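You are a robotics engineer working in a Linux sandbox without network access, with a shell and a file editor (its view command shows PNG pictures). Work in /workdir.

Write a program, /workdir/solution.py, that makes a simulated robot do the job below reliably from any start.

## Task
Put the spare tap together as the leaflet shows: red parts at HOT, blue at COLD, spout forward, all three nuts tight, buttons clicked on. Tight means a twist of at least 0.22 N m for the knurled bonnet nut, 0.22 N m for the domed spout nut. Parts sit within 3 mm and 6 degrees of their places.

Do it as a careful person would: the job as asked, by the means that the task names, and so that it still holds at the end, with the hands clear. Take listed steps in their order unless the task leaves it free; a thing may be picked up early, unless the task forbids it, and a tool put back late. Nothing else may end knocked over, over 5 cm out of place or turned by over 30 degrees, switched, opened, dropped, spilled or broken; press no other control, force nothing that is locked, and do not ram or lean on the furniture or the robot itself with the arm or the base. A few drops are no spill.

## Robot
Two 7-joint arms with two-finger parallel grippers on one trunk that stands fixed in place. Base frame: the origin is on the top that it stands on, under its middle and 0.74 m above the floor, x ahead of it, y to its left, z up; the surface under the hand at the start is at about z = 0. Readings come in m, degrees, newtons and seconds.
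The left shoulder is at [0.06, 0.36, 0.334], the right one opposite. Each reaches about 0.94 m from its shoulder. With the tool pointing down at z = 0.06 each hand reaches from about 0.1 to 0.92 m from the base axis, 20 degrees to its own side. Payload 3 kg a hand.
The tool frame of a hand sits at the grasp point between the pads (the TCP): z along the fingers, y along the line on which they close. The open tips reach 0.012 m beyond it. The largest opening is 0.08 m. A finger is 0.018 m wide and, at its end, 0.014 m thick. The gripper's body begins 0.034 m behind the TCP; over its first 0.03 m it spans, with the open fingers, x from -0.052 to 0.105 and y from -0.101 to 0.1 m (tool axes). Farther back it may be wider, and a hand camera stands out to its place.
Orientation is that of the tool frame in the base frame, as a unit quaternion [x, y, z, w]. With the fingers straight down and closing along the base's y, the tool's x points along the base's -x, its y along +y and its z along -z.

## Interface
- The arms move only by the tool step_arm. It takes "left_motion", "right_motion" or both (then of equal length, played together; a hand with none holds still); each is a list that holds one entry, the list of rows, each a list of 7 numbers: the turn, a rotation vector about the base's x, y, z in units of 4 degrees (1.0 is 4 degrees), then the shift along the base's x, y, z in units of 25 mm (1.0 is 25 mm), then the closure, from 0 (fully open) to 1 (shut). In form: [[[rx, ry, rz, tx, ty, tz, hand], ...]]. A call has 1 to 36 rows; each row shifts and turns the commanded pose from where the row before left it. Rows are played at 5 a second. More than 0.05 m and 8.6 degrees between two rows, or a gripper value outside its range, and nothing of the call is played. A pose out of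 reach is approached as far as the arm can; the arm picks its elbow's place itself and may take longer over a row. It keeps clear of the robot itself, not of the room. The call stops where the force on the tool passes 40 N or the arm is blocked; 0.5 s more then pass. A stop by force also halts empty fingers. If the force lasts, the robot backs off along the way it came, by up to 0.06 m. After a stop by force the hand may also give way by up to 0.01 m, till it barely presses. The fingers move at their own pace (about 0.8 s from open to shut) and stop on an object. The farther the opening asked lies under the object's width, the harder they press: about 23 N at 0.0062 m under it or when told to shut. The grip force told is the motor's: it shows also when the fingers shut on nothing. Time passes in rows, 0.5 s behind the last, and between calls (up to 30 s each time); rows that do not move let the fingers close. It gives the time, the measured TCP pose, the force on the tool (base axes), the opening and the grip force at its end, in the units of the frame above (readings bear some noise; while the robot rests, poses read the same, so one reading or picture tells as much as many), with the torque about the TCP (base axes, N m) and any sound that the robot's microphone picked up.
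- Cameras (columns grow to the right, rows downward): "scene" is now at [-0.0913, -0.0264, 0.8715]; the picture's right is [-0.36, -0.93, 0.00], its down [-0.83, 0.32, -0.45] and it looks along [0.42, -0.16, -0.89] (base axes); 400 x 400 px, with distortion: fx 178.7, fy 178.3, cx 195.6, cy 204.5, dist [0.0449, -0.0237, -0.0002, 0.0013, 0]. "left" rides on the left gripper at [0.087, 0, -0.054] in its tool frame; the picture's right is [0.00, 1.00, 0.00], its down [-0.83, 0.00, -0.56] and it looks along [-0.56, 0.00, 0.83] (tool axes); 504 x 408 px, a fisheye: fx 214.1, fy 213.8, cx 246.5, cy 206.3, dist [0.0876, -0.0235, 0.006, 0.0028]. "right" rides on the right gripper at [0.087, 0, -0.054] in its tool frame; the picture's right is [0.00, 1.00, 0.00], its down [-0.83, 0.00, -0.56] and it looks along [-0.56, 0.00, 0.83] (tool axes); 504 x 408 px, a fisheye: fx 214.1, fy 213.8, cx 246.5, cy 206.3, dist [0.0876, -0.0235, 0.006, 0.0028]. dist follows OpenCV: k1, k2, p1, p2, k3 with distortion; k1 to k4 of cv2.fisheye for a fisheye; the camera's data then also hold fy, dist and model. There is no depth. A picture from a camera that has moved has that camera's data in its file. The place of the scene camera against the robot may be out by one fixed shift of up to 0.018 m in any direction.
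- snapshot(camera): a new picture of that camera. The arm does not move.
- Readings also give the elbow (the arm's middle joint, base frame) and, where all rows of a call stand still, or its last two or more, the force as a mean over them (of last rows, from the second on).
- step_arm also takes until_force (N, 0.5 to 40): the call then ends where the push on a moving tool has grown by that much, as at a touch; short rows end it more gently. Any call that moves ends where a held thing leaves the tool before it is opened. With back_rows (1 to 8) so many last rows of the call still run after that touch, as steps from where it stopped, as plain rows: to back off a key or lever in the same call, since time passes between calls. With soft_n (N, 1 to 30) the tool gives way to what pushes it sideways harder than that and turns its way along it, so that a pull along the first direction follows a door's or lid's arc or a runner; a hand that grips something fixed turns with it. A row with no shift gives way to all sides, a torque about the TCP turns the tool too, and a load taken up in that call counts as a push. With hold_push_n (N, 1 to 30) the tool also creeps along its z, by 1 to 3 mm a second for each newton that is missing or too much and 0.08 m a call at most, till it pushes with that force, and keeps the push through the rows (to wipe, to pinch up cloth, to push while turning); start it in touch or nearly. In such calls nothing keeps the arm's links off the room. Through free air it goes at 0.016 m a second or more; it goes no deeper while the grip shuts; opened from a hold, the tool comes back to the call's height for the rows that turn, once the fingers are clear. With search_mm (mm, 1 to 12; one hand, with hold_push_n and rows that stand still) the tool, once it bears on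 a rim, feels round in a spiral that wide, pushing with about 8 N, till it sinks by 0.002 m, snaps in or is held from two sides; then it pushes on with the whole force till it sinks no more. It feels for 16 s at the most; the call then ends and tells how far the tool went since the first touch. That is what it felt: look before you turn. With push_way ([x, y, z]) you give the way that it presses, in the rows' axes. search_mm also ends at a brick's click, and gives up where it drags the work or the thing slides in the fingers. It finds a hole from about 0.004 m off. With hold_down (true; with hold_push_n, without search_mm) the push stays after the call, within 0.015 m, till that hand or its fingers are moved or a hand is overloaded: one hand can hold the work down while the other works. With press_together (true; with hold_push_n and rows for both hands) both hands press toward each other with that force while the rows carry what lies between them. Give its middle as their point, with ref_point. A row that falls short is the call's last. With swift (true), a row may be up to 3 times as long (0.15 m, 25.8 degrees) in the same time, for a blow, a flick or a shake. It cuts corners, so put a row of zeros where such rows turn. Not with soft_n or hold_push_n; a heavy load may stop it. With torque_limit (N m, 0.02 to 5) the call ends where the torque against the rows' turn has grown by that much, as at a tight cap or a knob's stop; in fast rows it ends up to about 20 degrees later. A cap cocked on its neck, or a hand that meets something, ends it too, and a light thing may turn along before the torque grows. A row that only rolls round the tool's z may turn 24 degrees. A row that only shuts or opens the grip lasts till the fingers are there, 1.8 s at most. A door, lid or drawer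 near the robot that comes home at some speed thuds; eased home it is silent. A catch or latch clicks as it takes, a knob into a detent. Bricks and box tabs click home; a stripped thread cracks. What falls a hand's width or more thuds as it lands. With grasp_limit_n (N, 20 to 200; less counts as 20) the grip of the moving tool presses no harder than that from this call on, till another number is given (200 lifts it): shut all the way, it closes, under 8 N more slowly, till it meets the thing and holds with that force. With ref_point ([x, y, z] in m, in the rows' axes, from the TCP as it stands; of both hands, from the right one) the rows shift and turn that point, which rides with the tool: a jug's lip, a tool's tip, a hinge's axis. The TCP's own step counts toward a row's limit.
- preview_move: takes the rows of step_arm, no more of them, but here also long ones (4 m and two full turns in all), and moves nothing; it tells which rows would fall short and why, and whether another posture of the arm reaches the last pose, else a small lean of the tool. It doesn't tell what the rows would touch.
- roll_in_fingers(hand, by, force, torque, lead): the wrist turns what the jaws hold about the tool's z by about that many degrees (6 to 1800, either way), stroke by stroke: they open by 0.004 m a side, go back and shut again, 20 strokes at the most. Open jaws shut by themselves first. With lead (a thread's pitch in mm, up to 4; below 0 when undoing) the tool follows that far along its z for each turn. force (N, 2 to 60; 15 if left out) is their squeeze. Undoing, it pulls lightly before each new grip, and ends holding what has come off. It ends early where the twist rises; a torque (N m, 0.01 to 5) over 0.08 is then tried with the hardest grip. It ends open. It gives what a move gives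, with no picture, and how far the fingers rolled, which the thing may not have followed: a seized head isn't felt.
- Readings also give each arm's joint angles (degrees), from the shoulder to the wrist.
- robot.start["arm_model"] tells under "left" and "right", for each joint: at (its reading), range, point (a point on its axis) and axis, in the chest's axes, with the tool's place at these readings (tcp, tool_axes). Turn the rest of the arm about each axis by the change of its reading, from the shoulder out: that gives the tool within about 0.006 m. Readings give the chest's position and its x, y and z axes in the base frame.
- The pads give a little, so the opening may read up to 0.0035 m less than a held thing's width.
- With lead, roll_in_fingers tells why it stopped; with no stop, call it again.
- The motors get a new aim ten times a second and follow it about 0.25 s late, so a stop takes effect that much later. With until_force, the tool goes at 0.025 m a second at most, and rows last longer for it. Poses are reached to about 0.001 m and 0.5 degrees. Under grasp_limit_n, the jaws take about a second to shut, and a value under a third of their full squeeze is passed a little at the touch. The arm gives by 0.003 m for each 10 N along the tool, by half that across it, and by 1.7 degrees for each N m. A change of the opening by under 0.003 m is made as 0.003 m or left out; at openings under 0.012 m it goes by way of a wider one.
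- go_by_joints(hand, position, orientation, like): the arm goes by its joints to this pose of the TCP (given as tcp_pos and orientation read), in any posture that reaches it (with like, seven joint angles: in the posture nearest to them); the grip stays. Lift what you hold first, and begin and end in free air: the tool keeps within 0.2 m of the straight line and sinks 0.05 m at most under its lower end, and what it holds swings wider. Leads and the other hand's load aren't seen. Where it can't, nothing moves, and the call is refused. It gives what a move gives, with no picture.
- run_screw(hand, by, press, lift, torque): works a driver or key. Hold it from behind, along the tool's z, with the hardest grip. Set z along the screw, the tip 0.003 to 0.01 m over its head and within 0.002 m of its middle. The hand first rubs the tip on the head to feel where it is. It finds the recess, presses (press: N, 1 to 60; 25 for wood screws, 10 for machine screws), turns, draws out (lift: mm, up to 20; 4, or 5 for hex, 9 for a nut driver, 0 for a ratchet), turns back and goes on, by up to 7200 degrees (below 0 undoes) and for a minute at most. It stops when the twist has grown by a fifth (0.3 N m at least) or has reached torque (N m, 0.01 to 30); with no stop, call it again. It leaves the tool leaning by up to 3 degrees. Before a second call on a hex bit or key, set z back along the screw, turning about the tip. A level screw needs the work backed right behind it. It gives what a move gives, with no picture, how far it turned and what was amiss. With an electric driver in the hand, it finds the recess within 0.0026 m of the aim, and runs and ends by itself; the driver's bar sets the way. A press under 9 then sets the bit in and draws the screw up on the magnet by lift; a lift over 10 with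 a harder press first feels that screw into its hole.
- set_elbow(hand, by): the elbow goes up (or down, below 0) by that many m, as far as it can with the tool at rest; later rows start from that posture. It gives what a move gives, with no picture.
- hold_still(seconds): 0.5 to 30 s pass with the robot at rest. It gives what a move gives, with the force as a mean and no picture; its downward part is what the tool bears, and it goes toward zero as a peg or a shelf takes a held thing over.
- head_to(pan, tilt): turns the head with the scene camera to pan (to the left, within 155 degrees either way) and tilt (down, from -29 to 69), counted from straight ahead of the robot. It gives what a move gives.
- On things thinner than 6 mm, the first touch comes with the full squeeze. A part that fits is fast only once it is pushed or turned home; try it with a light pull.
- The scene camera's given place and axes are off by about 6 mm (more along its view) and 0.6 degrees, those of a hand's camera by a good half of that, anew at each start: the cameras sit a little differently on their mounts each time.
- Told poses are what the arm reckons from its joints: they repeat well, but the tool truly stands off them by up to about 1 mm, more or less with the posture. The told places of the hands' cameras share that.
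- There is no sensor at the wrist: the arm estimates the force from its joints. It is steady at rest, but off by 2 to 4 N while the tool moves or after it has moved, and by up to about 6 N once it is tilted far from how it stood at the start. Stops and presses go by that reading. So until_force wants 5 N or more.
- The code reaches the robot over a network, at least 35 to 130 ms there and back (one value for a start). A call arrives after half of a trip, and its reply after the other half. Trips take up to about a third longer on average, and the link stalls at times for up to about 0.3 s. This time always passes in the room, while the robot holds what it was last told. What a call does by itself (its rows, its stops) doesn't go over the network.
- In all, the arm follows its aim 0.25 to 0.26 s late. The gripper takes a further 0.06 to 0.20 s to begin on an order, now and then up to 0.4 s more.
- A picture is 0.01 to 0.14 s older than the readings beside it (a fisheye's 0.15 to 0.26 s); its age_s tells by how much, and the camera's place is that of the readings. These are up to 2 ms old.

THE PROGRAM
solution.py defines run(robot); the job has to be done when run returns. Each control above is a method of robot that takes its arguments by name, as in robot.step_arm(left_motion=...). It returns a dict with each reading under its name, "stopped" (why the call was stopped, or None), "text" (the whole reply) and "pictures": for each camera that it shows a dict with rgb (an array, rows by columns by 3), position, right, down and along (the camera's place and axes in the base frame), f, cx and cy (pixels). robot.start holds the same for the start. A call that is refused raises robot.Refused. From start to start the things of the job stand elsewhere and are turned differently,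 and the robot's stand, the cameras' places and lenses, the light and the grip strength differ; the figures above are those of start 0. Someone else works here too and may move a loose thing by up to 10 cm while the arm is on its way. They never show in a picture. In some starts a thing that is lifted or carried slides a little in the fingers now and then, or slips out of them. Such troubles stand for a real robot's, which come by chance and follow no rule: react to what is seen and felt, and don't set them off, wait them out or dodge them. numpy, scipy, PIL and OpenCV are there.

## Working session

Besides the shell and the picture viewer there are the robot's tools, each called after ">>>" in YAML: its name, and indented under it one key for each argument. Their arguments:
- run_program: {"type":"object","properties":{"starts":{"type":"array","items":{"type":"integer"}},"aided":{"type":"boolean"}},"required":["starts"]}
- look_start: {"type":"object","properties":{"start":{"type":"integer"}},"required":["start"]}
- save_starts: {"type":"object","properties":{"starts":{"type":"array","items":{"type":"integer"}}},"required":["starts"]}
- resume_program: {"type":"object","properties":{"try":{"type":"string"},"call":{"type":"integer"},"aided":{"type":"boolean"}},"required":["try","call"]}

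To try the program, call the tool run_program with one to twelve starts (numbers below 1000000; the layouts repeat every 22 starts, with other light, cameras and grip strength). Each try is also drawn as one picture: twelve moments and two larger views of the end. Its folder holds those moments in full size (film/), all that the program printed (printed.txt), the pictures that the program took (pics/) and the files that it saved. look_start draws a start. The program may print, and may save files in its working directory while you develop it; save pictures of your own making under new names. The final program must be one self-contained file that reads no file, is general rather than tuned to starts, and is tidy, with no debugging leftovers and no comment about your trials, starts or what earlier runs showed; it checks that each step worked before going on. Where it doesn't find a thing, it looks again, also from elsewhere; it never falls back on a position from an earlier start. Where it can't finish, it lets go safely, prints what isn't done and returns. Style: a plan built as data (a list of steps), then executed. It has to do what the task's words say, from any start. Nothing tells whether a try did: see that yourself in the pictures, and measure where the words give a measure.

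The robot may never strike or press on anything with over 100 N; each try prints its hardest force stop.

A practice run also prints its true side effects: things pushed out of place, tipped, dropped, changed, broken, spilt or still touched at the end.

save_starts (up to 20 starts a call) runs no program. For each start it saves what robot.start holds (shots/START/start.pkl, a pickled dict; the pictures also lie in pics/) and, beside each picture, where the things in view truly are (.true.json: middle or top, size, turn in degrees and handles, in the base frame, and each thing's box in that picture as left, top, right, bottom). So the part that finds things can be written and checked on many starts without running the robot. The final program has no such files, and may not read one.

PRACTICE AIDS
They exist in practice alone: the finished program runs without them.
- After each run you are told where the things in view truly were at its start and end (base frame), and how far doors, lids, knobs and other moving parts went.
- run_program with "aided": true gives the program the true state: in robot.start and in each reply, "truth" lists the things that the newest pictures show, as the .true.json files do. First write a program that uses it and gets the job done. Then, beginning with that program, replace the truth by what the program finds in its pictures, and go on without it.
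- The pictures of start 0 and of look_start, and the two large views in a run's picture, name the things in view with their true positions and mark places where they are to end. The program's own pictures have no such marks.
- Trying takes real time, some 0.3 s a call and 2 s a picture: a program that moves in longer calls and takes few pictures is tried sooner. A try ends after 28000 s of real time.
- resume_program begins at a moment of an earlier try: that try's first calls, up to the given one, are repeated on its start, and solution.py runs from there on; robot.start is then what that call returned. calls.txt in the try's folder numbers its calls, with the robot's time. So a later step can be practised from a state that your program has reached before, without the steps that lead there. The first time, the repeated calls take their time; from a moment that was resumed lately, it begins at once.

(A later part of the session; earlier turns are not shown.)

View /workdir/pics/all_scene.png

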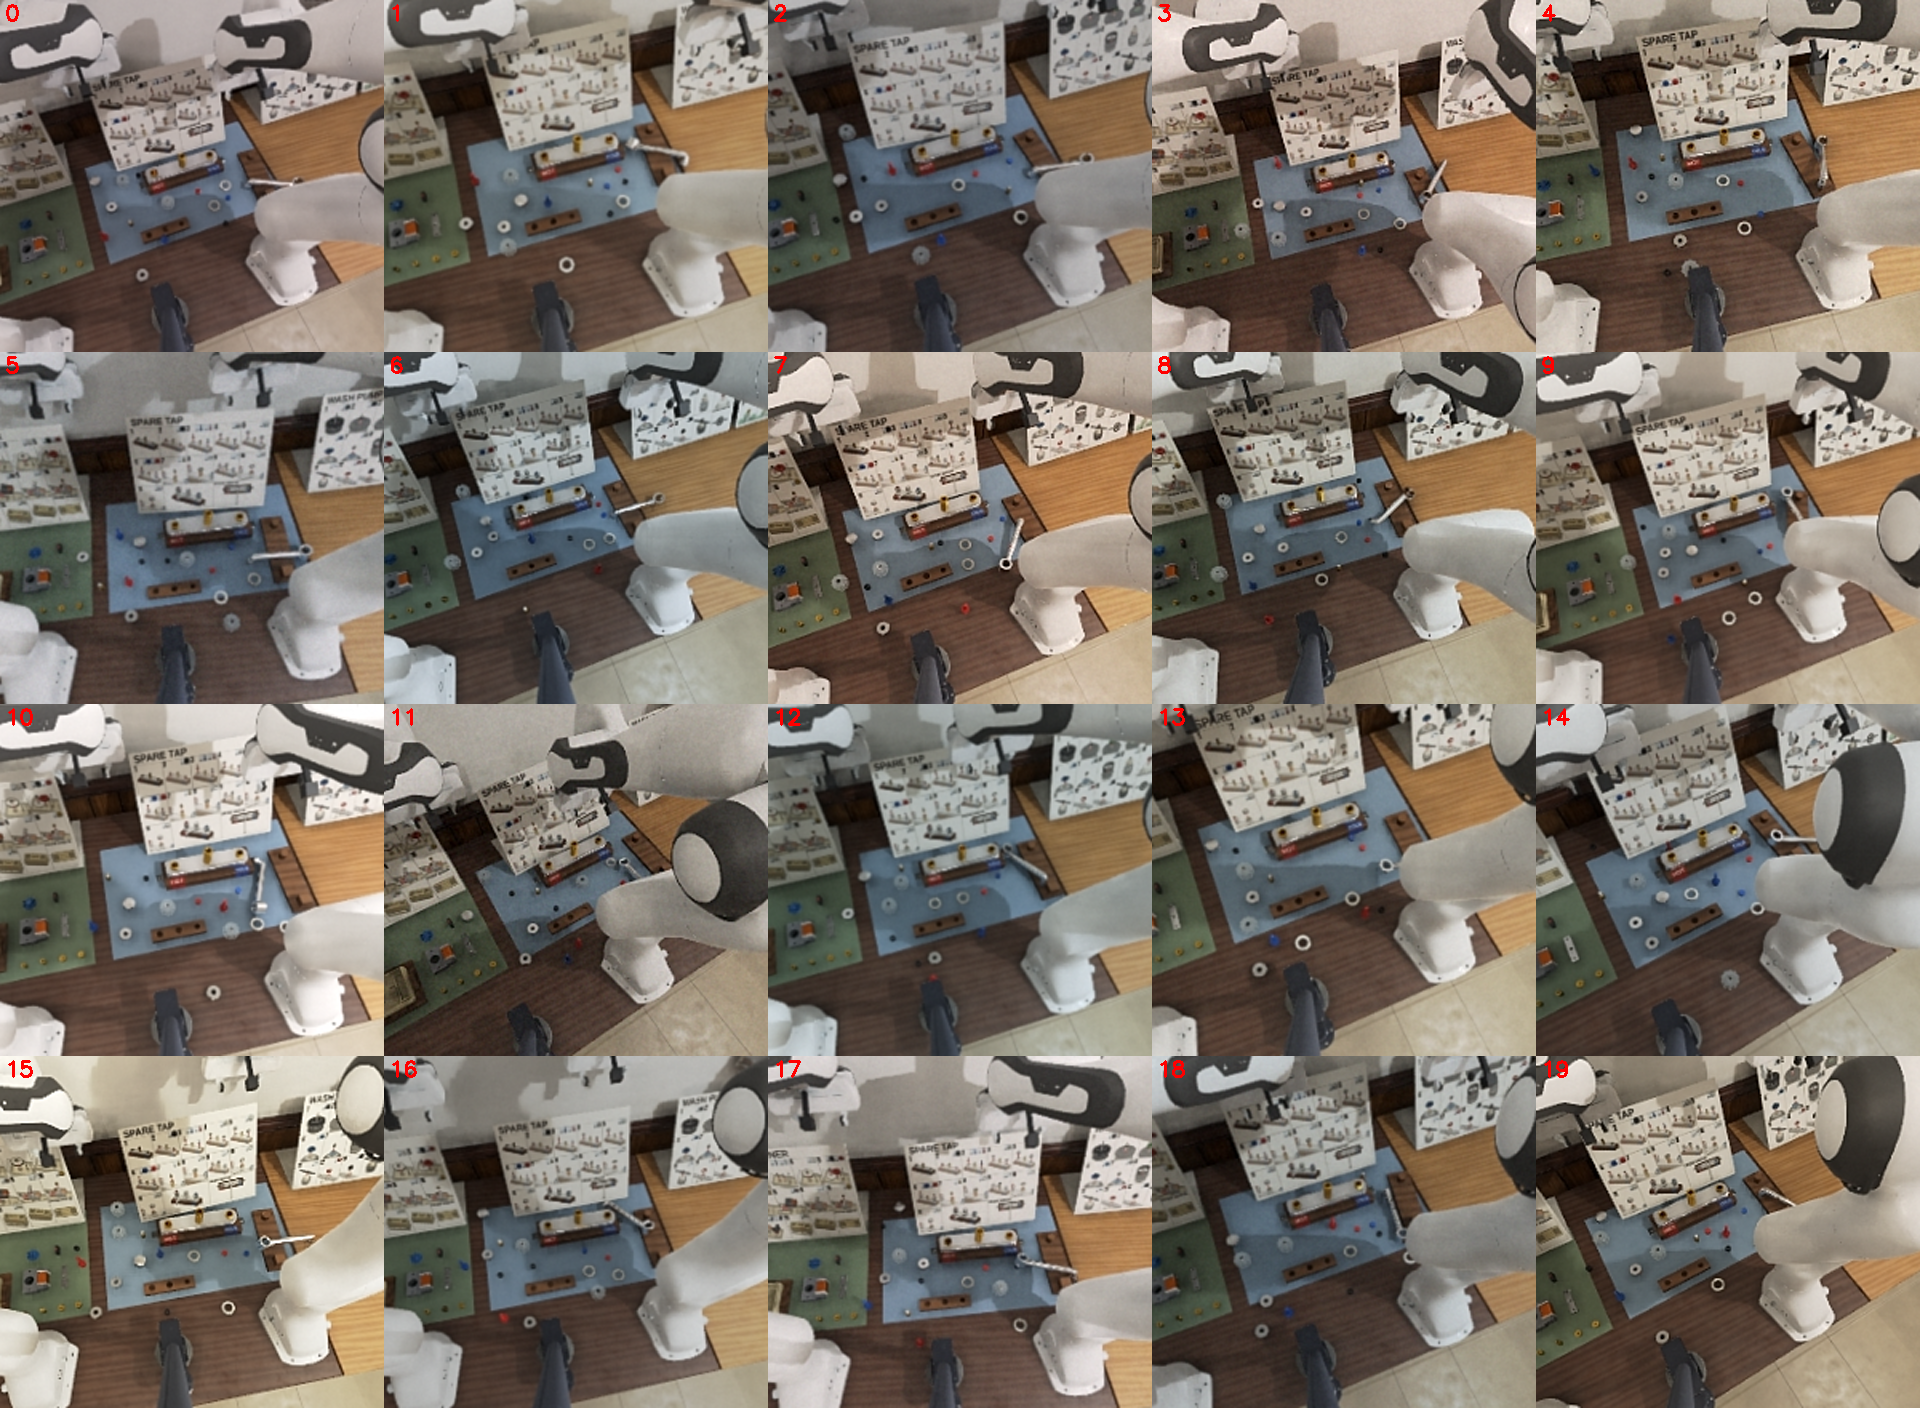

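```bash
mkdir -p /workdir/dev; cd /workdir; cat > dev/base.py <<'EOF'
import numpy as np, cv2, pickle, time
from scipy.spatial.transform import Rotation as Rot

DOWN = np.diag([-1.0, 1.0, -1.0])
CAM_AT = np.array([0.087, 0, -0.054])
def rz(d): return Rot.from_euler('z', d, degrees=True).as_matrix()
def ry(d): return Rot.from_euler('y', d, degrees=True).as_matrix()
def rx(d): return Rot.from_euler('x', d, degrees=True).as_matrix()

class Arm:
    def __init__(s, robot, side, rep):
        s.robot, s.side = robot, side
        s.closure = 0.0
        s.take(rep)
    def take(s, rep):
        s.rep = rep
        s.p = np.array(rep[s.side + '_tcp_pos'], float)
        s.R = Rot.from_quat(rep[s.side + '_orientation']).as_matrix()
        s.f = np.array(rep[s.side + '_wrist_force'], float)
        s.tq = np.array(rep[s.side + '_wrist_torque'], float)
        s.opening = rep[s.side + '_opening']
        s.q = rep[s.side + '_joint angles']
        return rep
    def rows(s, rows, **kw):
        return s.take(s.robot.step_arm(**{s.side + '_motion': [[[float(v) for v in r] for r in rows]]}, **kw))
    def plan(s, p, R=None, step=0.04, turn=8.0):
        R = s.R if R is None else R
        d = np.array(p) - s.p
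        w = Rot.from_matrix(R @ s.R.T).as_rotvec(degrees=True)
        n = max(1, int(np.ceil(max(np.linalg.norm(d) / step, np.linalg.norm(w) / turn))))
        return [list(w / n / 4) + list(d / n / 0.025) + [s.closure]] * n
    def go(s, p, R=None, step=0.04, turn=8.0, **kw):
        rows = s.plan(p, R, step, turn)
        for i in range(0, len(rows), 36):
            r = s.rows(rows[i:i + 36], **kw)
            if r['stopped']: print('STOPPED', r['stopped']); break
        return r
    def snap(s):
        r = s.robot.snapshot(camera=s.side)
        return r['pictures'][s.side]
EOF
cat dev/base.py > solution.py; cat >> solution.py <<'EOF'

def run(robot):
    L, Rt = Arm(robot, 'left', robot.start), Arm(robot, 'right', robot.start)
    print([ (t['name'], t['centre']) for t in robot.start.get('truth', [])] if isinstance(robot.start.get('truth'), list) else robot.start.get('truth'))
    t=time.time()
    r = L.go([0.40, 0.30, 0.35])
    print(r['text'], list(r.keys()), list(r.get('pictures',{}).keys()), time.time()-t)
    c = np.array([0.626, -0.21, 0.133]); n = np.array([-0.81, 0, 0.59]); up = np.array([0.59, 0, 0.81])
    R = ry(-20) @ DOWN
    shots = []
    for v, us in ((0.07, (-0.14, -0.05, 0.05, 0.14)), (-0.015, (0.14, 0.05, -0.05, -0.14)), (-0.09, (-0.14, -0.05, 0.05, 0.14))):
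        for u in us:
            cam = c + n * 0.15 + up * v + np.array([0, u, 0])
            r = Rt.go(cam - R @ CAM_AT, R)
            print(Rt.p, cam - R @ CAM_AT, Rt.q, r['time_s'])
            shots.append(Rt.snap())
    Rt.go([0.35, -0.2, 0.25], DOWN)
    R = ry(34) @ DOWN
    for cam in ([0.44, -0.2, 0.25], [0.44, -0.1, 0.22], [0.44, -0.3, 0.22], [0.3, -0.4, 0.3], [0.3, -0.2, 0.3], [0.3, 0, 0.3]):
        r = Rt.go(cam - R @ CAM_AT, R)
        print(Rt.p, cam - R @ CAM_AT, Rt.q, r['time_s'])
        shots.append(Rt.snap())
    pickle.dump(shots, open('shots.pkl', 'wb'))
EOF
```

```text
(no output)
```

>>> run_program:
  starts: [1]
  aided: true

```text
start 1: the program ran to its end; ended at 34 s after 38 calls; force stops 0; side effects: none; picture: runs/003_start1/film.png
truly, at the start (base frame, m): rubber valve seat middle [0.314, -0.313, 0.006], turned 6.0 degrees; red cartridge middle [0.44, 0.117, 0.03], turned 144.0 degrees; acrylic knob middle [0.212, 0.067, 0.016], turned -176.0 degrees; rubber valve seat middle [0.228, -0.234, 0.006], turned -4.0 degrees; blue cartridge middle [0.309, -0.07, 0.03], turned 24.0 degrees; acrylic knob middle [0.424, 0.013, 0.016], turned 65.0 degrees; spray diverter middle [0.337, -0.209, 0.017], turned -21.0 degrees; nylon bearing ring middle [0.122, -0.071, 0.004], turned 136.0 degrees; nylon bearing ring middle [0.255, -0.283, 0.004], turned -2.0 degrees; swivel spout middle [0.379, -0.444, 0.025], turned -31.0 degrees; knurled bonnet nut middle [0.274, 0.067, 0.008], turned -108.0 degrees; red index button middle [0.36, -0.308, 0.005], turned -75.0 degrees; knurled bonnet nut middle [0.315, 0.167, 0.008], turned 53.0 degrees; blue index button middle [0.317, -0.256, 0.005], turned -40.0 degrees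; domed spout nut middle [0.338, 0.003, 0.013], turned -110.0 degrees; tap leaflet middle [0.626, -0.21, 0.133], turned -89.0 degrees
truly, at the end (base frame, m): rubber valve seat middle [0.314, -0.313, 0.006], turned 6.0 degrees; red cartridge middle [0.44, 0.117, 0.03], turned 144.0 degrees; acrylic knob middle [0.212, 0.067, 0.016], turned -176.0 degrees; rubber valve seat middle [0.228, -0.234, 0.006], turned -4.0 degrees; blue cartridge middle [0.309, -0.07, 0.03], turned 24.0 degrees; acrylic knob middle [0.424, 0.013, 0.016], turned 65.0 degrees; spray diverter middle [0.337, -0.209, 0.017], turned -21.0 degrees; nylon bearing ring middle [0.122, -0.071, 0.004], turned 136.0 degrees; nylon bearing ring middle [0.255, -0.283, 0.004], turned -2.0 degrees; swivel spout middle [0.379, -0.444, 0.025], turned -31.0 degrees; knurled bonnet nut middle [0.274, 0.067, 0.008], turned -108.0 degrees; red index button middle [0.36, -0.308, 0.005], turned -75.0 degrees; knurled bonnet nut middle [0.315, 0.167, 0.008], turned 53.0 degrees; blue index button middle [0.317, -0.256, 0.005], turned -40.0 degrees; domed spout nut middle [0.338, 0.003, 0.013], turned -110.0 degrees; cartridge holder middle [0.25, -0.07, 0.007], turned -90.0 degrees
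pped', 'text', 'time_s', 'left_tcp_pos', 'left_orientation', 'left_wrist_force', 'left_wrist_torque', 'left_opening', 'left_gripper_force', 'left_joint angles', 'left_elbow', 'right_tcp_pos', 'right_orientation', 'right_wrist_force', 'right_wrist_torque', 'right_opening', 'right_gripper_force', 'right_joint angles', 'right_elbow', "left joints allow a turn about the tool's z of", 'chest position', 'chest axes', 'head pan, tilt', 'truth', 'pictures'] [] 1.4065310955047607
[ 0.6456 -0.3496  0.2571] [ 0.64602235 -0.35        0.25721235] [-11.7, 4.7, 12.6, 131.8, -3.4, 23.7, 3.4] 5.0
[ 0.6457 -0.26    0.2575] [ 0.64602235 -0.26        0.25721235] [-5.1, 6.0, 14.8, 129.8, -11.2, 24.8, 18.9] 6.2
[ 0.6464 -0.1602  0.2565] [ 0.64602235 -0.16        0.25721235] [3.2, 10.5, 16.3, 123.3, -19.9, 29.1, 34.9] 7.5
[ 0.6463 -0.0698  0.2576] [ 0.64602235 -0.07        0.25721235] [10.6, 16.4, 17.5, 114.4, -24.1, 34.6, 44.6] 8.7
[ 0.5949 -0.07    0.1888] [ 0.59587235 -0.07        0.18836235] [14.3, 16.4, 13.8, 125.7, -33.4, 23.1, 56.1] 9.9
[ 0.596  -0.1597  0.1878] [ 0.59587235 -0.16        0.18836235] [6.9, 11.3, 12.3, 133.8, -30.0, 18.3, 45.9] 11.2
[ 0.5962 -0.2604  0.1885] [ 0.59587235 -0.26        0.18836235] [-3.4, 7.4, 12.2, 140.5, -19.6, 13.2, 26.9] 12.6
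[ 0.5954 -0.3506  0.1881] [ 0.59587235 -0.35        0.18836235] [-13.1, 6.0, 13.3, 143.2, -6.2, 11.0, 5.7] 13.8
[ 0.5522 -0.3493  0.1281] [ 0.55162235 -0.35        0.12761235] [-5.3, 10.6, 2.9, 150.4, -18.8, -1.0, 16.4] 14.9
[ 0.5518 -0.2592  0.1282] [ 0.55162235 -0.26        0.12761235] [16.4, 11.6, -9.2, 147.4, -31.5, 1.5, 38.9] 16.1
[ 0.5518 -0.1608  0.1266] [ 0.55162235 -0.16        0.12761235] [30.8, 14.9, -11.8, 141.0, -34.3, 6.8, 53.3] 17.3
[ 0.5513 -0.0695  0.1272] [ 0.55162235 -0.07        0.12761235] [38.2, 19.3, -9.1, 132.6, -32.4, 13.1, 60.6] 18.6
[ 0.4823 -0.2003  0.1568] [ 0.48192985 -0.2         0.15658219] [30.5, 18.1, -13.9, 121.0, 13.2, 75.5, 8.5] 22.2
[ 0.4826 -0.1016  0.1269] [ 0.48192985 -0.1         0.12658219] [34.1, 25.9, -8.4, 113.6, 18.7, 73.4, 15.3] 24.2
[ 0.4817 -0.2982  0.1263] [ 0.48192985 -0.3         0.12658219] [25.1, 18.8, -18.5, 126.1, 9.5, 70.2, -0.4] 26.6
[ 0.3423 -0.4002  0.2072] [ 0.34192985 -0.4         0.20658219] [18.5, -14.1, -24.7, 151.2, -8.1, 75.9, 0.8] 29.0
[ 0.3406 -0.2015  0.2062] [ 0.34192985 -0.2         0.20658219] [32.1, -8.2, -9.6, 146.7, 11.8, 73.6, 16.5] 31.7
[0.3413 0.0013 0.2064] [0.34192985 0.         0.20658219] [41.5, 9.0, 2.0, 125.9, 23.3, 72.7, 30.8] 33.5
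```

```bash
cd /workdir; ls runs/003_start1 runs/003_start1/*/; cat runs/003_start1/printed.txt | head -40; cat runs/003_start1/calls.txt | head
python3 -c "
import pickle,numpy as np,cv2
S=pickle.load(open('runs/003_start1/shots.pkl','rb'))
ims=[s['rgb'][::-1,::-1] for s in S]
M=np.vstack([np.hstack(ims[i*4:i*4+4]) for i in range(3)])
cv2.imwrite('pics/leaf.png',M[...,::-1])
M=np.vstack([np.hstack(ims[12+i*3:12+i*3+3]) for i in range(2)])
cv2.imwrite('pics/parts.png',M[...,::-1])
"
```

```text
runs/003_start1:
calls.txt
film
film.png
pics
printed.txt
shots.pkl
solution.py

runs/003_start1/film/:
00_0s.png
01_5s.png
02_5s.png
03_11s.png
04_11s.png
05_17s.png
06_17s.png
07_24s.png
08_24s.png
09_32s.png
10_32s.png
11_34s.png

runs/003_start1/pics/:
000_left.json
000_left.png
000_right.json
000_right.png
000_scene.json
000_scene.png
003_right.json
003_right.png
006_right.json
006_right.png
008_right.json
008_right.png
010_right.json
010_right.png
012_right.json
012_right.png
015_right.json
015_right.png
017_right.json
017_right.png
019_right.json
019_right.png
021_right.json
021_right.png
023_right.json
023_right.png
026_right.json
026_right.png
028_right.json
028_right.png
031_right.json
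031_right.png
034_right.json
034_right.png
036_right.json
036_right.png
038_right.json
038_right.png
041_right.json
041_right.png
043_right.json
043_right.png
[('rubber valve seat', [0.314, -0.313, 0.006]), ('red cartridge', [0.44, 0.117, 0.03]), ('acrylic knob', [0.212, 0.067, 0.016]), ('rubber valve seat', [0.228, -0.234, 0.006]), ('blue cartridge', [0.309, -0.07, 0.03]), ('acrylic knob', [0.424, 0.013, 0.016]), ('spray diverter', [0.337, -0.209, 0.017]), ('nylon bearing ring', [0.122, -0.071, 0.004]), ('nylon bearing ring', [0.255, -0.283, 0.004]), ('swivel spout', [0.379, -0.444, 0.025]), ('knurled bonnet nut', [0.274, 0.067, 0.008]), ('red index button', [0.36, -0.308, 0.005]), ('knurled bonnet nut', [0.315, 0.167, 0.008]), ('blue index button', [0.317, -0.256, 0.005]), ('domed spout nut', [0.338, 0.003, 0.013]), ('tap leaflet', [0.626, -0.21, 0.133])]
time_s: 2.6
left_tcp_pos: [0.3994, 0.3004, 0.3504]
left_orientation: [-0.001, 1.0, -0.002, 0.001]
left_wrist_force: [0.3, -0.5, 0.0]
left_wrist_torque: [0.11, 0.06, 0.02]
left_opening: 0.08
left_gripper_force: 0.2
left_joint angles: [18.9, -38.3, -8.0, 151.3, -5.2, 66.7, 14.7]
left_elbow: [-0.0612, 0.4129, 0.6331]
right_tcp_pos: [0.4293, -0.5169, 0.339]
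right_orientation: [-0.001, 1.0, 0.0, 0.0]
right_wrist_force: [-0.3, 0.3, -0.8]
right_wrist_torque: [0.05, -0.14, -0.21]
right_opening: 0.08
right_gripper_force: 0.0
right_joint angles: [-22.6, -26.0, -0.4, 144.1, -0.2, 61.9, -22.9]
right_elbow: [-0.0001, -0.3362, 0.6541]
left joints allow a turn about the tool's z of: [280.0, -160.0]
chest position: [-0.0001, -0.0001, 0.3339]
chest axes: [[1.0, 0.0001, 0.0], [-0.0001, 1.0, 0.0], [0.0, 0.0, 1.0]]
head pan, tilt: [-16.9, 63.6] ['stopped', 'text', 'time_s', 'left_tcp_pos', 'left_orientation', 'left_wrist_force', 'left_wrist_torque', 'left_opening', 'left_gripper_force', 'left_joint angles', 'left_elbow', 'right_tcp_pos', 'right_orientation', 'right_wrist_force', 'right_wrist_torque', 'right_opening', 'right_gripper_force', 'right_joint angles', 'right_elbow', "left joints allow a turn about the tool's z of", 'chest position', 'chest axes', 'head pan, tilt', 'truth', 'pictures'] [] 1.4065310955047607
[ 0.6456 -0.3496  0.2571] [ 0.64602235 -0.35        0.25721235] [-11.7, 4.7, 12.6, 131.8, -3.4, 23.7, 3.4] 5.0
[ 0.6457 -0.26    0.2575] [ 0.64602235 -0.26        0.25721235] [-5.1, 6.0, 14.8, 129.8, -11.2, 24.8, 18.9] 6.2
[ 0.6464 -0.1602  0.2565] [ 0.64602235 -0.16        0.25721235] [3.2, 10.5, 16.3, 123.3, -19.9, 29.1, 34.9] 7.5
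[ 0.6463 -0.0698  0.2576] [ 0.64602235 -0.07        0.25721235] [10.6, 16.4, 17.5, 114.4, -24.1, 34.6, 44.6] 8.7
[ 0.5949 -0.07    0.1888] [ 0.59587235 -0.07        0.18836235] [14.3, 16.4, 13.8, 125.7, -33.4, 23.1, 56.1] 9.9
[ 0.596  -0.1597  0.1878] [ 0.59587235 -0.16        0.18836235] [6.9, 11.3, 12.3, 133.8, -30.0, 18.3, 45.9] 11.2
[ 0.5962 -0.2604  0.1885] [ 0.59587235 -0.26        0.18836235] [-3.4, 7.4, 12.2, 140.5, -19.6, 13.2, 26.9] 12.6
[ 0.5954 -0.3506  0.1881] [ 0.59587235 -0.35        0.18836235] [-13.1, 6.0, 13.3, 143.2, -6.2, 11.0, 5.7] 13.8
[ 0.5522 -0.3493  0.1281] [ 0.55162235 -0.35        0.12761235] [-5.3, 10.6, 2.9, 150.4, -18.8, -1.0, 16.4] 14.9
[ 0.5518 -0.2592  0.1282] [ 0.55162235 -0.26        0.12761235] [16.4, 11.6, -9.2, 147.4, -31.5, 1.5, 38.9] 16.1
[ 0.5518 -0.1608  0.1266] [ 0.55162235 -0.16        0.12761235] [30.8, 14.9, -11.8, 141.0, -34.3, 6.8, 53.3] 17.3
[ 0.5513 -0.0695  0.1272] [ 0.55162235 -0.07        0.12761235] [38.2, 19.3, -9.1, 132.6, -32.4, 13.1, 60.6] 18.6
[ 0.4823 -0.2003  0.1568] [ 0.48192985 -0.2         0.15658219] [30.5, 18.1, -13.9, 121.0, 13.2, 75.5, 8.5] 22.2
[ 0.4826 -0.1016  0.1269] [ 0.48192985 -0.1         0.12658219] [34.1, 25.9, -8.4, 113.6, 18.7, 73.4, 15.3] 24.2
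[ 0.4817 -0.2982  0.1263] [ 0.48192985 -0.3         0.12658219] [25.1, 18.8, -18.5, 126.1, 9.5, 70.2, -0.4] 26.6
[ 0.3423 -0.4002  0.2072] [ 0.34192985 -0.4         0.20658219] [18.5, -14.1, -24.7, 151.2, -8.1, 75.9, 0.8] 29.0
[ 0.3406 -0.2015  0.2062] [ 0.34192985 -0.2         0.20658219] [32.1, -8.2, -9.6, 146.7, 11.8, 73.6, 16.5] 31.7
[0.3413 0.0013 0.2064] [0.34192985 0.         0.20658219] [41.5, 9.0, 2.0, 125.9, 23.3, 72.7, 30.8] 33.5
1 2.6 s step_arm
2 5.0 s step_arm
3 5.0 s snapshot
4 6.2 s step_arm
5 6.3 s snapshot
6 7.5 s step_arm
7 7.5 s snapshot
8 8.7 s step_arm
9 8.8 s snapshot
10 9.9 s step_arm
```

View /workdir/pics/leaf.png

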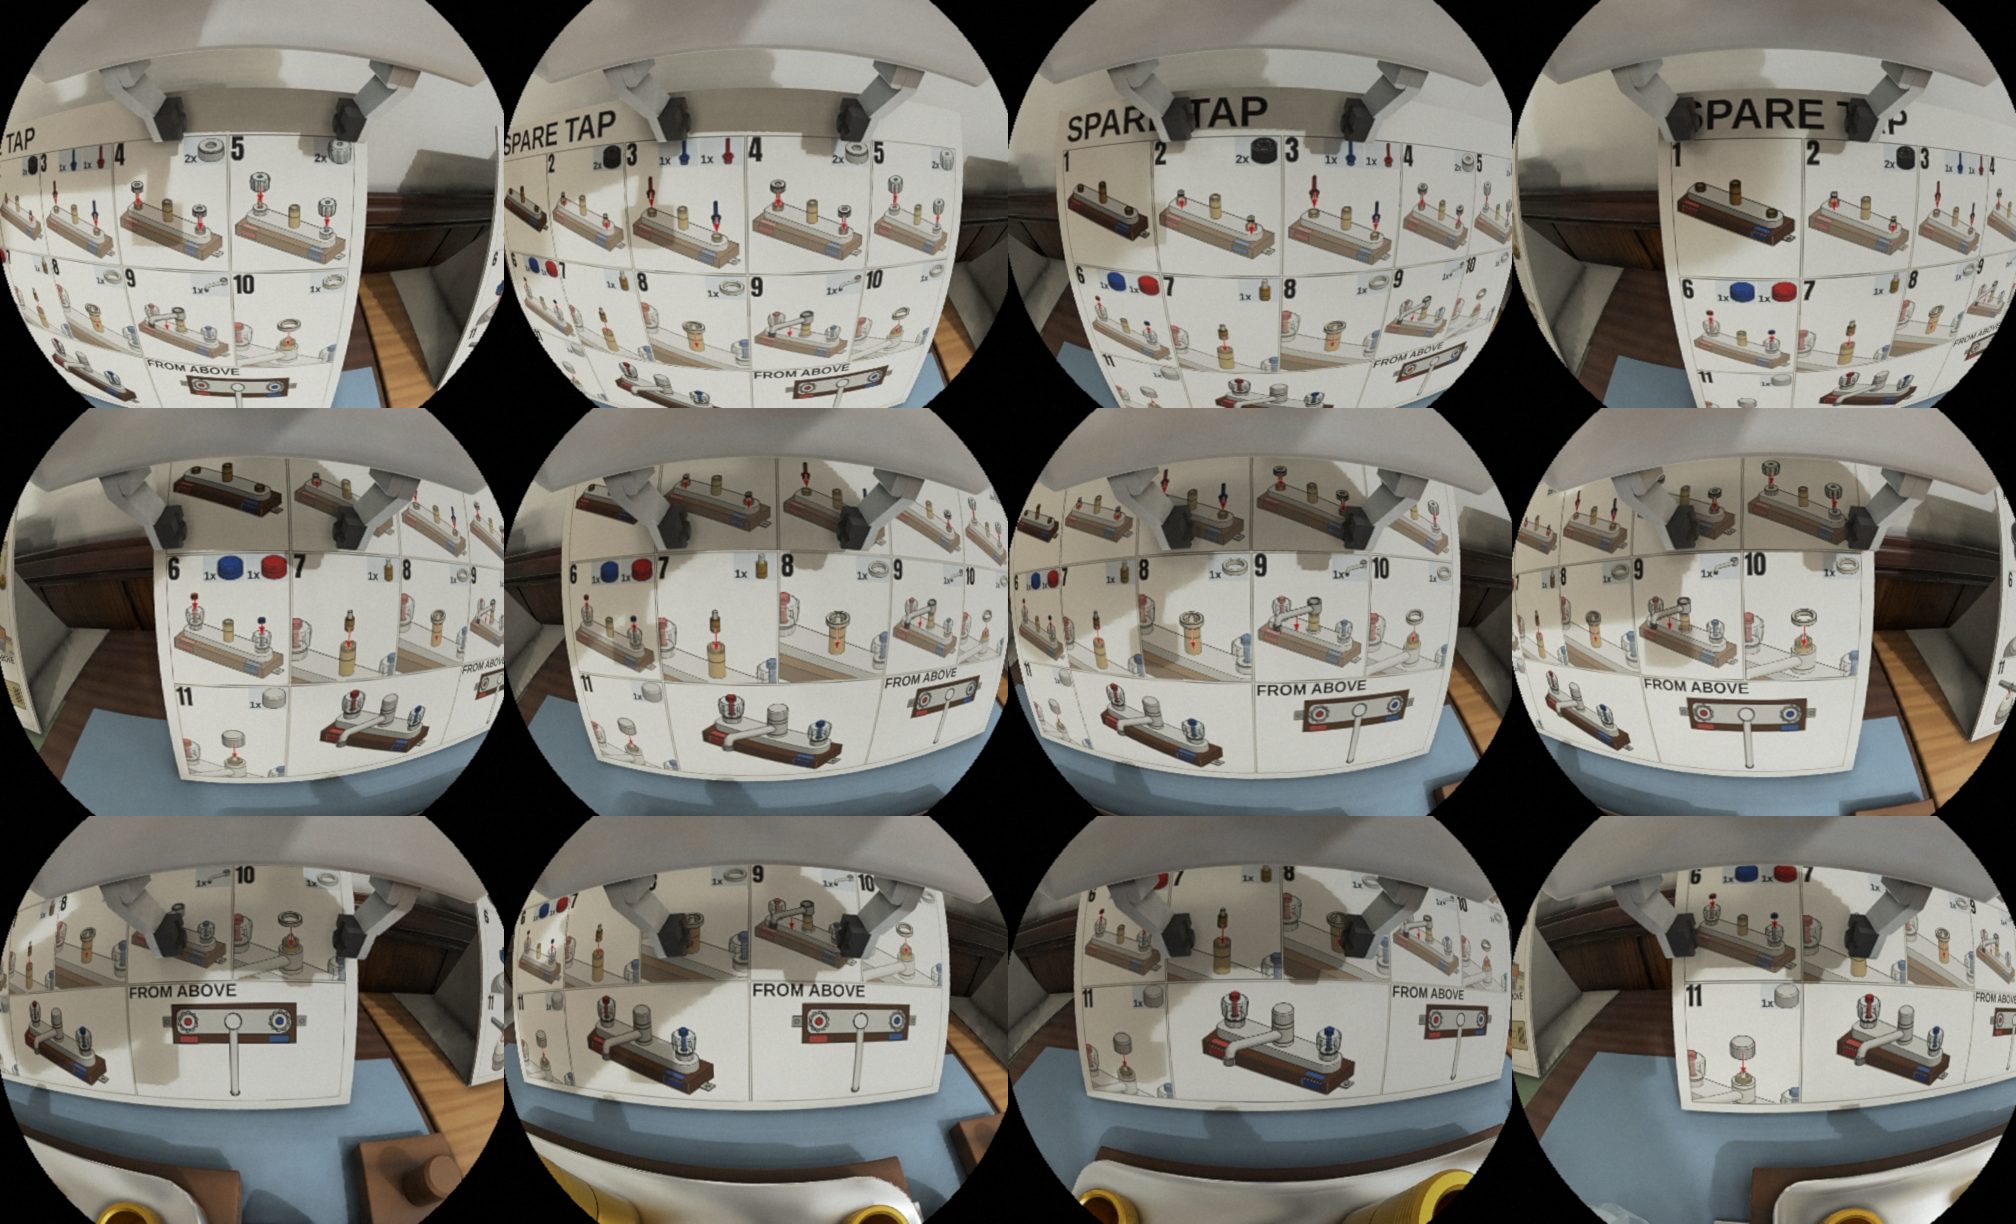

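View /workdir/pics/parts.png

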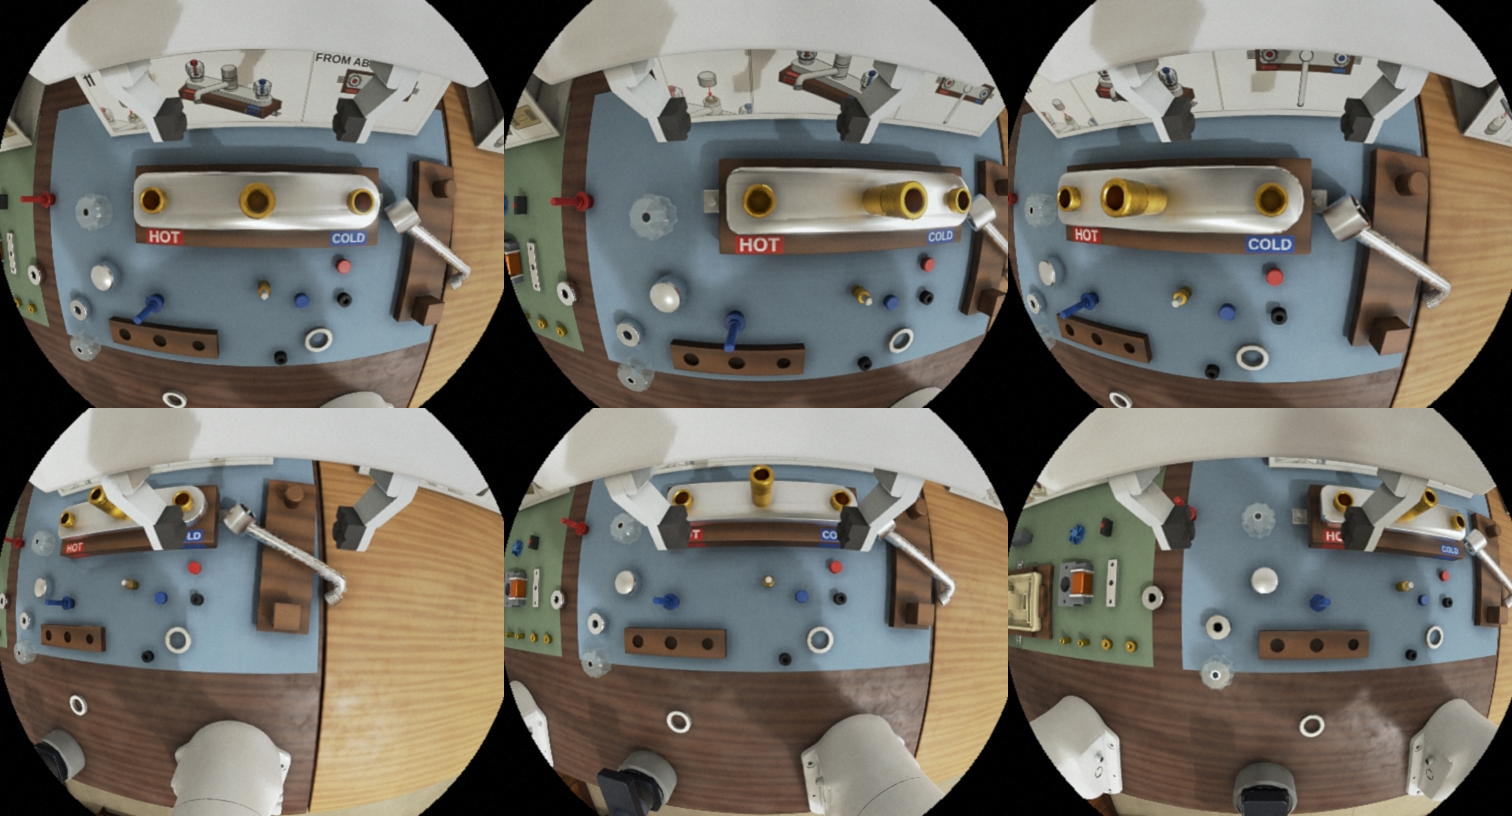

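View /workdir/runs/003_start1/film.png

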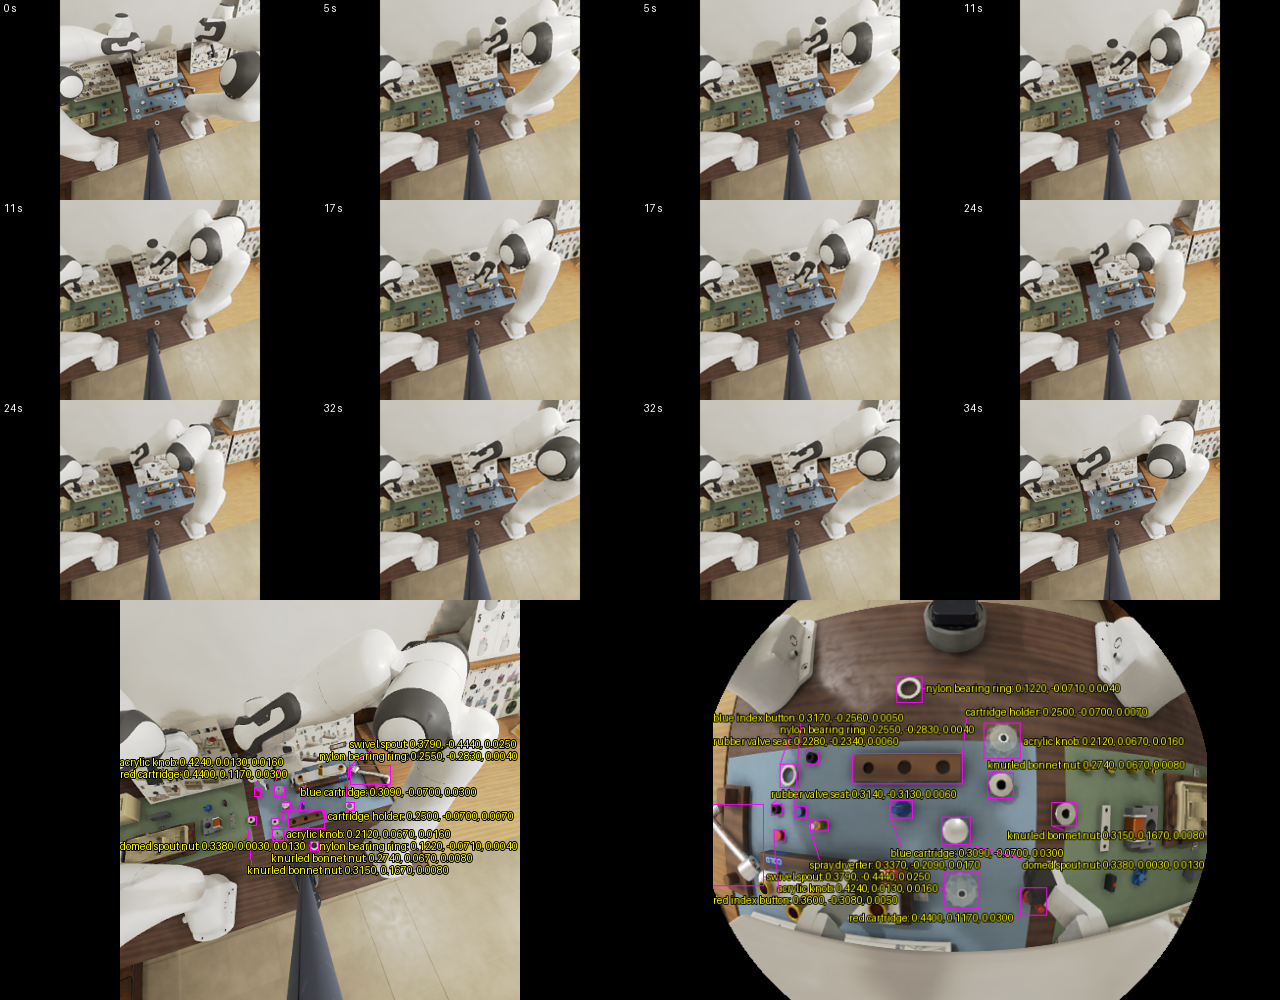

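```bash
cd /workdir; cat > dev/cam.py <<'EOF'
import numpy as np, cv2, json
def basis(c): return np.array([c['right'], c['down'], c['along']], float)
def project(c, P):
    Q = (np.asarray(P, float) - c['position']) @ basis(c).T
    k = c['dist']
    if c['model'] == 'fisheye':
        r = np.hypot(Q[..., 0], Q[..., 1]) + 1e-12
        t = np.arctan2(r, Q[..., 2]); t2 = t * t
        s = t * (1 + t2 * (k[0] + t2 * (k[1] + t2 * (k[2] + t2 * k[3])))) / r
        x, y = Q[..., 0] * s, Q[..., 1] * s
    else:
        a, b = Q[..., 0] / Q[..., 2], Q[..., 1] / Q[..., 2]; r2 = a * a + b * b
        s = 1 + r2 * (k[0] + r2 * (k[1] + r2 * k[4]))
        x = a * s + 2 * k[2] * a * b + k[3] * (r2 + 2 * a * a); y = b * s + k[2] * (r2 + 2 * b * b) + 2 * k[3] * a * b
    return np.stack([c['cx'] + c['f'] * x, c['cy'] + c['fy'] * y], -1)
def ray(c, uv):
    uv = np.asarray(uv, float); k = c['dist']
    x, y = (uv[..., 0] - c['cx']) / c['f'], (uv[..., 1] - c['cy']) / c['fy']
    d = np.hypot(x, y) + 1e-12; t = d.copy()
    for _ in range(12):
        t2 = t * t; t = d / (1 + t2 * (k[0] + t2 * (k[1] + t2 * (k[2] + t2 * k[3]))))
    return np.stack([np.sin(t) * x / d, np.sin(t) * y / d, np.cos(t)], -1) @ basis(c)
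def hit(c, uv, z):
    d = ray(c, uv); return c['position'] + d * ((z - c['position'][2]) / d[..., 2])[..., None]
def tri(cs, uvs):
    A = np.zeros((3, 3)); b = np.zeros(3)
    for c, uv in zip(cs, uvs):
        d = ray(c, uv); M = np.eye(3) - np.outer(d, d); A += M; b += M @ c['position']
    return np.linalg.solve(A, b)
def sample(c, P, interp=cv2.INTER_CUBIC):
    uv = project(c, P).astype(np.float32)
    return cv2.remap(c['rgb'], uv[..., 0], uv[..., 1], interp)
def ortho(c, x, y, z, half, res):
    n = int(round(half / res)); g = np.arange(-n, n + 1) * res
    X, Y = np.meshgrid(x - g, y - g, indexing='ij')
    return sample(c, np.stack([X, Y, np.full_like(X, z)], -1))
def facing(c, P, half, res, up=(0, 0, 1), vertical=False):
    P = np.asarray(P, float); d = P - c['position']
    if vertical: d[2] = 0
    d /= np.linalg.norm(d); r = np.cross(d, up); r /= np.linalg.norm(r); u = np.cross(r, d)
    n = int(round(half / res)); g = np.arange(-n, n + 1) * res
    return sample(c, P + g[None, :, None] * r - g[:, None, None] * u)
def grid(im, res, step=0.01):
    im = im.copy(); n = im.shape[0] // 2; s = step / res
    for i in range(-20, 21):
        v = int(round(n + i * s))
        if 0 <= v < im.shape[0]:
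            im[v, :8] = (255, 255, 0); im[:8, v] = (255, 255, 0); im[v, n-1:n+2] = (255, 0, 255); im[n-1:n+2, v] = (255, 0, 255)
    return im
def mosaic(ims, w, path):
    ims = list(ims); H = max(i.shape[0] for i in ims); W = max(i.shape[1] for i in ims)
    ims = [cv2.copyMakeBorder(np.ascontiguousarray(i), 0, H - i.shape[0], 0, W - i.shape[1], cv2.BORDER_CONSTANT) for i in ims]
    while len(ims) % w: ims.append(np.zeros_like(ims[0]))
    cv2.imwrite(path, np.vstack([np.hstack(ims[i:i + w]) for i in range(0, len(ims), w)])[..., ::-1])
EOF
python3 -c "
import sys; sys.path.insert(0,'dev')
from cam import *; import pickle
S=pickle.load(open('runs/003_start1/shots.pkl','rb'))[12:]
f=lambda u,v,i:(503-(u-504*(i%3)),407-(v-408*(i//3)))
print(tri([S[0],S[1],S[2]],[f(153,201,0),f(759,200,1),f(1067,198,2)]))
print(tri([S[0],S[1],S[2]],[f(258,201,0),f(908,200,1),f(1118,197,2)]))
print(tri([S[0],S[1],S[2]],[f(361,201,0),f(960,200,1),f(1272,199,2)]))
print(tri([S[0],S[1]],[f(165,237,0),f(760,245,1)]))
print(tri([S[0],S[2]],[f(349,239,0),f(1270,244,2)]))
"
cat dev/base.py > solution.py; cat >> solution.py <<'EOF'

def run(robot):
    L, Rt = Arm(robot, 'left', robot.start), Arm(robot, 'right', robot.start)
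    T = {}
    for t in robot.start['truth']: T.setdefault(t['name'], []).append(np.array(t['centre']))
    r = L.go([0.40, 0.30, 0.35])
    shots = {}
    seen = set(T)
    def shot(name, A):
        r = robot.snapshot(camera=A.side)
        shots[name] = r['pictures'][A.side]
        for t in r['truth']:
            if t['name'] not in seen:
                seen.add(t['name']); print(t)
    Rt.go([0.4, -0.3, 0.25])
    for nm, y in (('hot', -0.1), ('mid', -0.2), ('cold', -0.305)):
        R = ry(20) @ DOWN
        for k, cam in enumerate(([0.44, y, 0.215], [0.41, y, 0.19])):
            Rt.go(cam - R @ CAM_AT + np.array([0, 0, 0.02 if nm == 'mid' else 0]), R); shot(nm + str(k), Rt)
        R = ry(-15) @ DOWN
        Rt.go(np.array([0.33, y, 0.14]) - R @ CAM_AT + np.array([0, 0, 0.02 if nm == 'mid' else 0]), R); shot(nm + '2', Rt)
        Rt.go(Rt.p + [0, 0, 0.04])
    # blue cartridge: pick and show to the other hand
    def inspect(name, p, z, w):
        Rt.go([p[0], p[1], 0.15], DOWN)
        Rt.closure = 1 - (w + 0.02) / 0.08
        Rt.go([p[0], p[1], z + 0.03], DOWN); shot(name + '_over', Rt)
        Rt.go([p[0], p[1], z], DOWN, step=0.01); shot(name + '_at', Rt)
        at = Rt.p.copy()
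        Rt.closure = 1
        r = Rt.rows([[0] * 6 + [1]]); print(name, 'opening', Rt.opening, r['right_gripper_force'], Rt.p)
        Rt.go(Rt.p + [0, 0, 0.15]);
        Rt.go([0.35, -0.1, 0.3], DOWN); shot(name + '_held', Rt)
        c = Rt.p + [0, 0, p[2] - z]
        for k, yaw in enumerate((60, 120)):
            Rt.go(Rt.p, rz(yaw) @ DOWN)
            shot(name + '_side%d' % k, L); shots[name + '_side%d' % k]['c'] = c
        Rt.go([p[0], p[1], 0.15], DOWN)
        Rt.go(at + [0, 0, 0.01], DOWN); Rt.go(at, DOWN, step=0.005)
        Rt.closure = 1 - (w + 0.02) / 0.08
        Rt.rows([[0] * 6 + [Rt.closure]])
        Rt.go([p[0], p[1], 0.15], DOWN)
    R = rz(-90) @ ry(-50) @ DOWN
    L.go(np.array([0.35, 0.05, 0.265]) - R @ CAM_AT, R)
    print(L.p, L.q)
    inspect('cart', T['blue cartridge'][0], 0.05, 0.01)
    inspect('div', T['spray diverter'][0], 0.028, 0.01)
    inspect('seat', T['rubber valve seat'][1], 0.0135, 0.018)
    inspect('button', T['blue index button'][0], 0.0135, 0.018)
    inspect('ring', T['nylon bearing ring'][1], 0.0135, 0.038)
    inspect('dome', T['domed spout nut'][0], 0.022, 0.038)
    inspect('knob', T['acrylic knob'][1], 0.028, 0.046)
    inspect('nut', T['knurled bonnet nut'][0], 0.016, 0.035)
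    pickle.dump(shots, open('shots.pkl', 'wb'))
EOF
```

```text
[ 0.44049313 -0.10006588  0.05234906]
[ 0.44048285 -0.20126959  0.09319537]
[ 0.44024686 -0.30422356  0.05221645]
[ 0.39864793 -0.10015778  0.02338194]
[ 0.39956653 -0.30341492  0.02832745]
```

>>> run_program:
  starts: [1]
  aided: true

```text
start 1: the program ran to its end; ended at 178 s after 168 calls; force stops 22, the hardest at 58 N; side effects: none; picture: runs/004_start1/film.png
truly, at the start (base frame, m): rubber valve seat middle [0.314, -0.313, 0.006], turned 6.0 degrees; red cartridge middle [0.44, 0.117, 0.03], turned 144.0 degrees; acrylic knob middle [0.212, 0.067, 0.016], turned -176.0 degrees; rubber valve seat middle [0.228, -0.234, 0.006], turned -4.0 degrees; blue cartridge middle [0.309, -0.07, 0.03], turned 24.0 degrees; acrylic knob middle [0.424, 0.013, 0.016], turned 65.0 degrees; spray diverter middle [0.337, -0.209, 0.017], turned -21.0 degrees; nylon bearing ring middle [0.122, -0.071, 0.004], turned 136.0 degrees; nylon bearing ring middle [0.255, -0.283, 0.004], turned -2.0 degrees; swivel spout middle [0.379, -0.444, 0.025], turned -31.0 degrees; knurled bonnet nut middle [0.274, 0.067, 0.008], turned -108.0 degrees; red index button middle [0.36, -0.308, 0.005], turned -75.0 degrees; knurled bonnet nut middle [0.315, 0.167, 0.008], turned 53.0 degrees; blue index button middle [0.317, -0.256, 0.005], turned -40.0 degrees; domed spout nut middle [0.338, 0.003, 0.013], turned -110.0 degrees; tap leaflet middle [0.626, -0.21, 0.133], turned -89.0 degrees
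truly, at the end (base frame, m): rubber valve seat middle [0.314, -0.313, 0.006], turned 6.0 degrees; red cartridge middle [0.44, 0.117, 0.03], turned 144.0 degrees; acrylic knob middle [0.212, 0.067, 0.016], turned -176.0 degrees; rubber valve seat middle [0.228, -0.234, 0.006], turned -4.0 degrees; blue cartridge middle [0.309, -0.07, 0.03], turned 24.0 degrees; acrylic knob middle [0.424, 0.013, 0.016], turned 65.0 degrees; spray diverter middle [0.337, -0.21, 0.017], turned -20.0 degrees; nylon bearing ring middle [0.122, -0.071, 0.004], turned 136.0 degrees; nylon bearing ring middle [0.255, -0.283, 0.004], turned -2.0 degrees; swivel spout middle [0.379, -0.444, 0.025], turned -31.0 degrees; knurled bonnet nut middle [0.274, 0.067, 0.008], turned -108.0 degrees; red index button middle [0.36, -0.308, 0.005], turned -75.0 degrees; knurled bonnet nut middle [0.315, 0.167, 0.008], turned 53.0 degrees; blue index button middle [0.317, -0.256, 0.005], turned -41.0 degrees; domed spout nut middle [0.338, 0.003, 0.013], turned -110.0 degrees; cartridge holder middle [0.25, -0.07, 0.007], turned -90.0 degrees
 (hand on the other arm); the commanded pose is now the measured one
dome opening 0.0 20.3 [ 0.3259 -0.0808  0.1044]
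STOPPED stopped in row 5 (right hand): the force on the tool passed its limit at 40 N (the readings are from after the stop) (hand on the other arm); the commanded pose is now the measured one
STOPPED stopped in row 6 (left hand): the force on the tool passed its limit at 50 N (the readings are from after the stop) (hand on the other arm); the commanded pose is now the measured one
STOPPED stopped in row 4 (right hand): the force on the tool passed its limit at 41 N (the readings are from after the stop) (hand on the other arm); the commanded pose is now the measured one
STOPPED stopped in row 3 (left hand): the force on the tool passed its limit at 40 N (the readings are from after the stop) (hand on the other arm); the commanded pose is now the measured one
knob opening 0.0 27.6 [ 0.3409 -0.0824  0.1683]
STOPPED stopped in row 3 (right hand): the force on the tool passed its limit at 40 N (the readings are from after the stop) (hand on the other arm); the commanded pose is now the measured one
STOPPED stopped in row 3 (right hand): the force on the tool passed its limit at 40 N (the readings are from after the stop) (hand on the other arm); the commanded pose is now the measured one
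STOPPED stopped in row 6 (right hand): the force on the tool passed its limit at 47 N (the readings are from after the stop) (hand on the other arm); the commanded pose is now the measured one
STOPPED stopped in row 5 (right hand): the force on the tool passed its limit at 40 N (the readings are from after the stop) (hand on the other arm); the commanded pose is now the measured one
STOPPED stopped in row 4 (left hand): the force on the tool passed its limit at 40 N (the readings are from after the stop) (hand on the other arm); the commanded pose is now the measured one
nut opening 0.0 28.5 [ 0.3412 -0.0807  0.1674]
STOPPED stopped in row 2 (right hand): the force on the tool passed its limit at 40 N (the readings are from after the stop); the commanded pose is now the measured one
STOPPED stopped in row 4 (right hand): the force on the tool passed its limit at 57 N (the readings are from after the stop) (hand on the other arm); the commanded pose is now the measured one
STOPPED stopped in row 3 (left hand): the force on the tool passed its limit at 55 N (the readings are from after the stop) (hand on the other arm); the commanded pose is now the measured one
```

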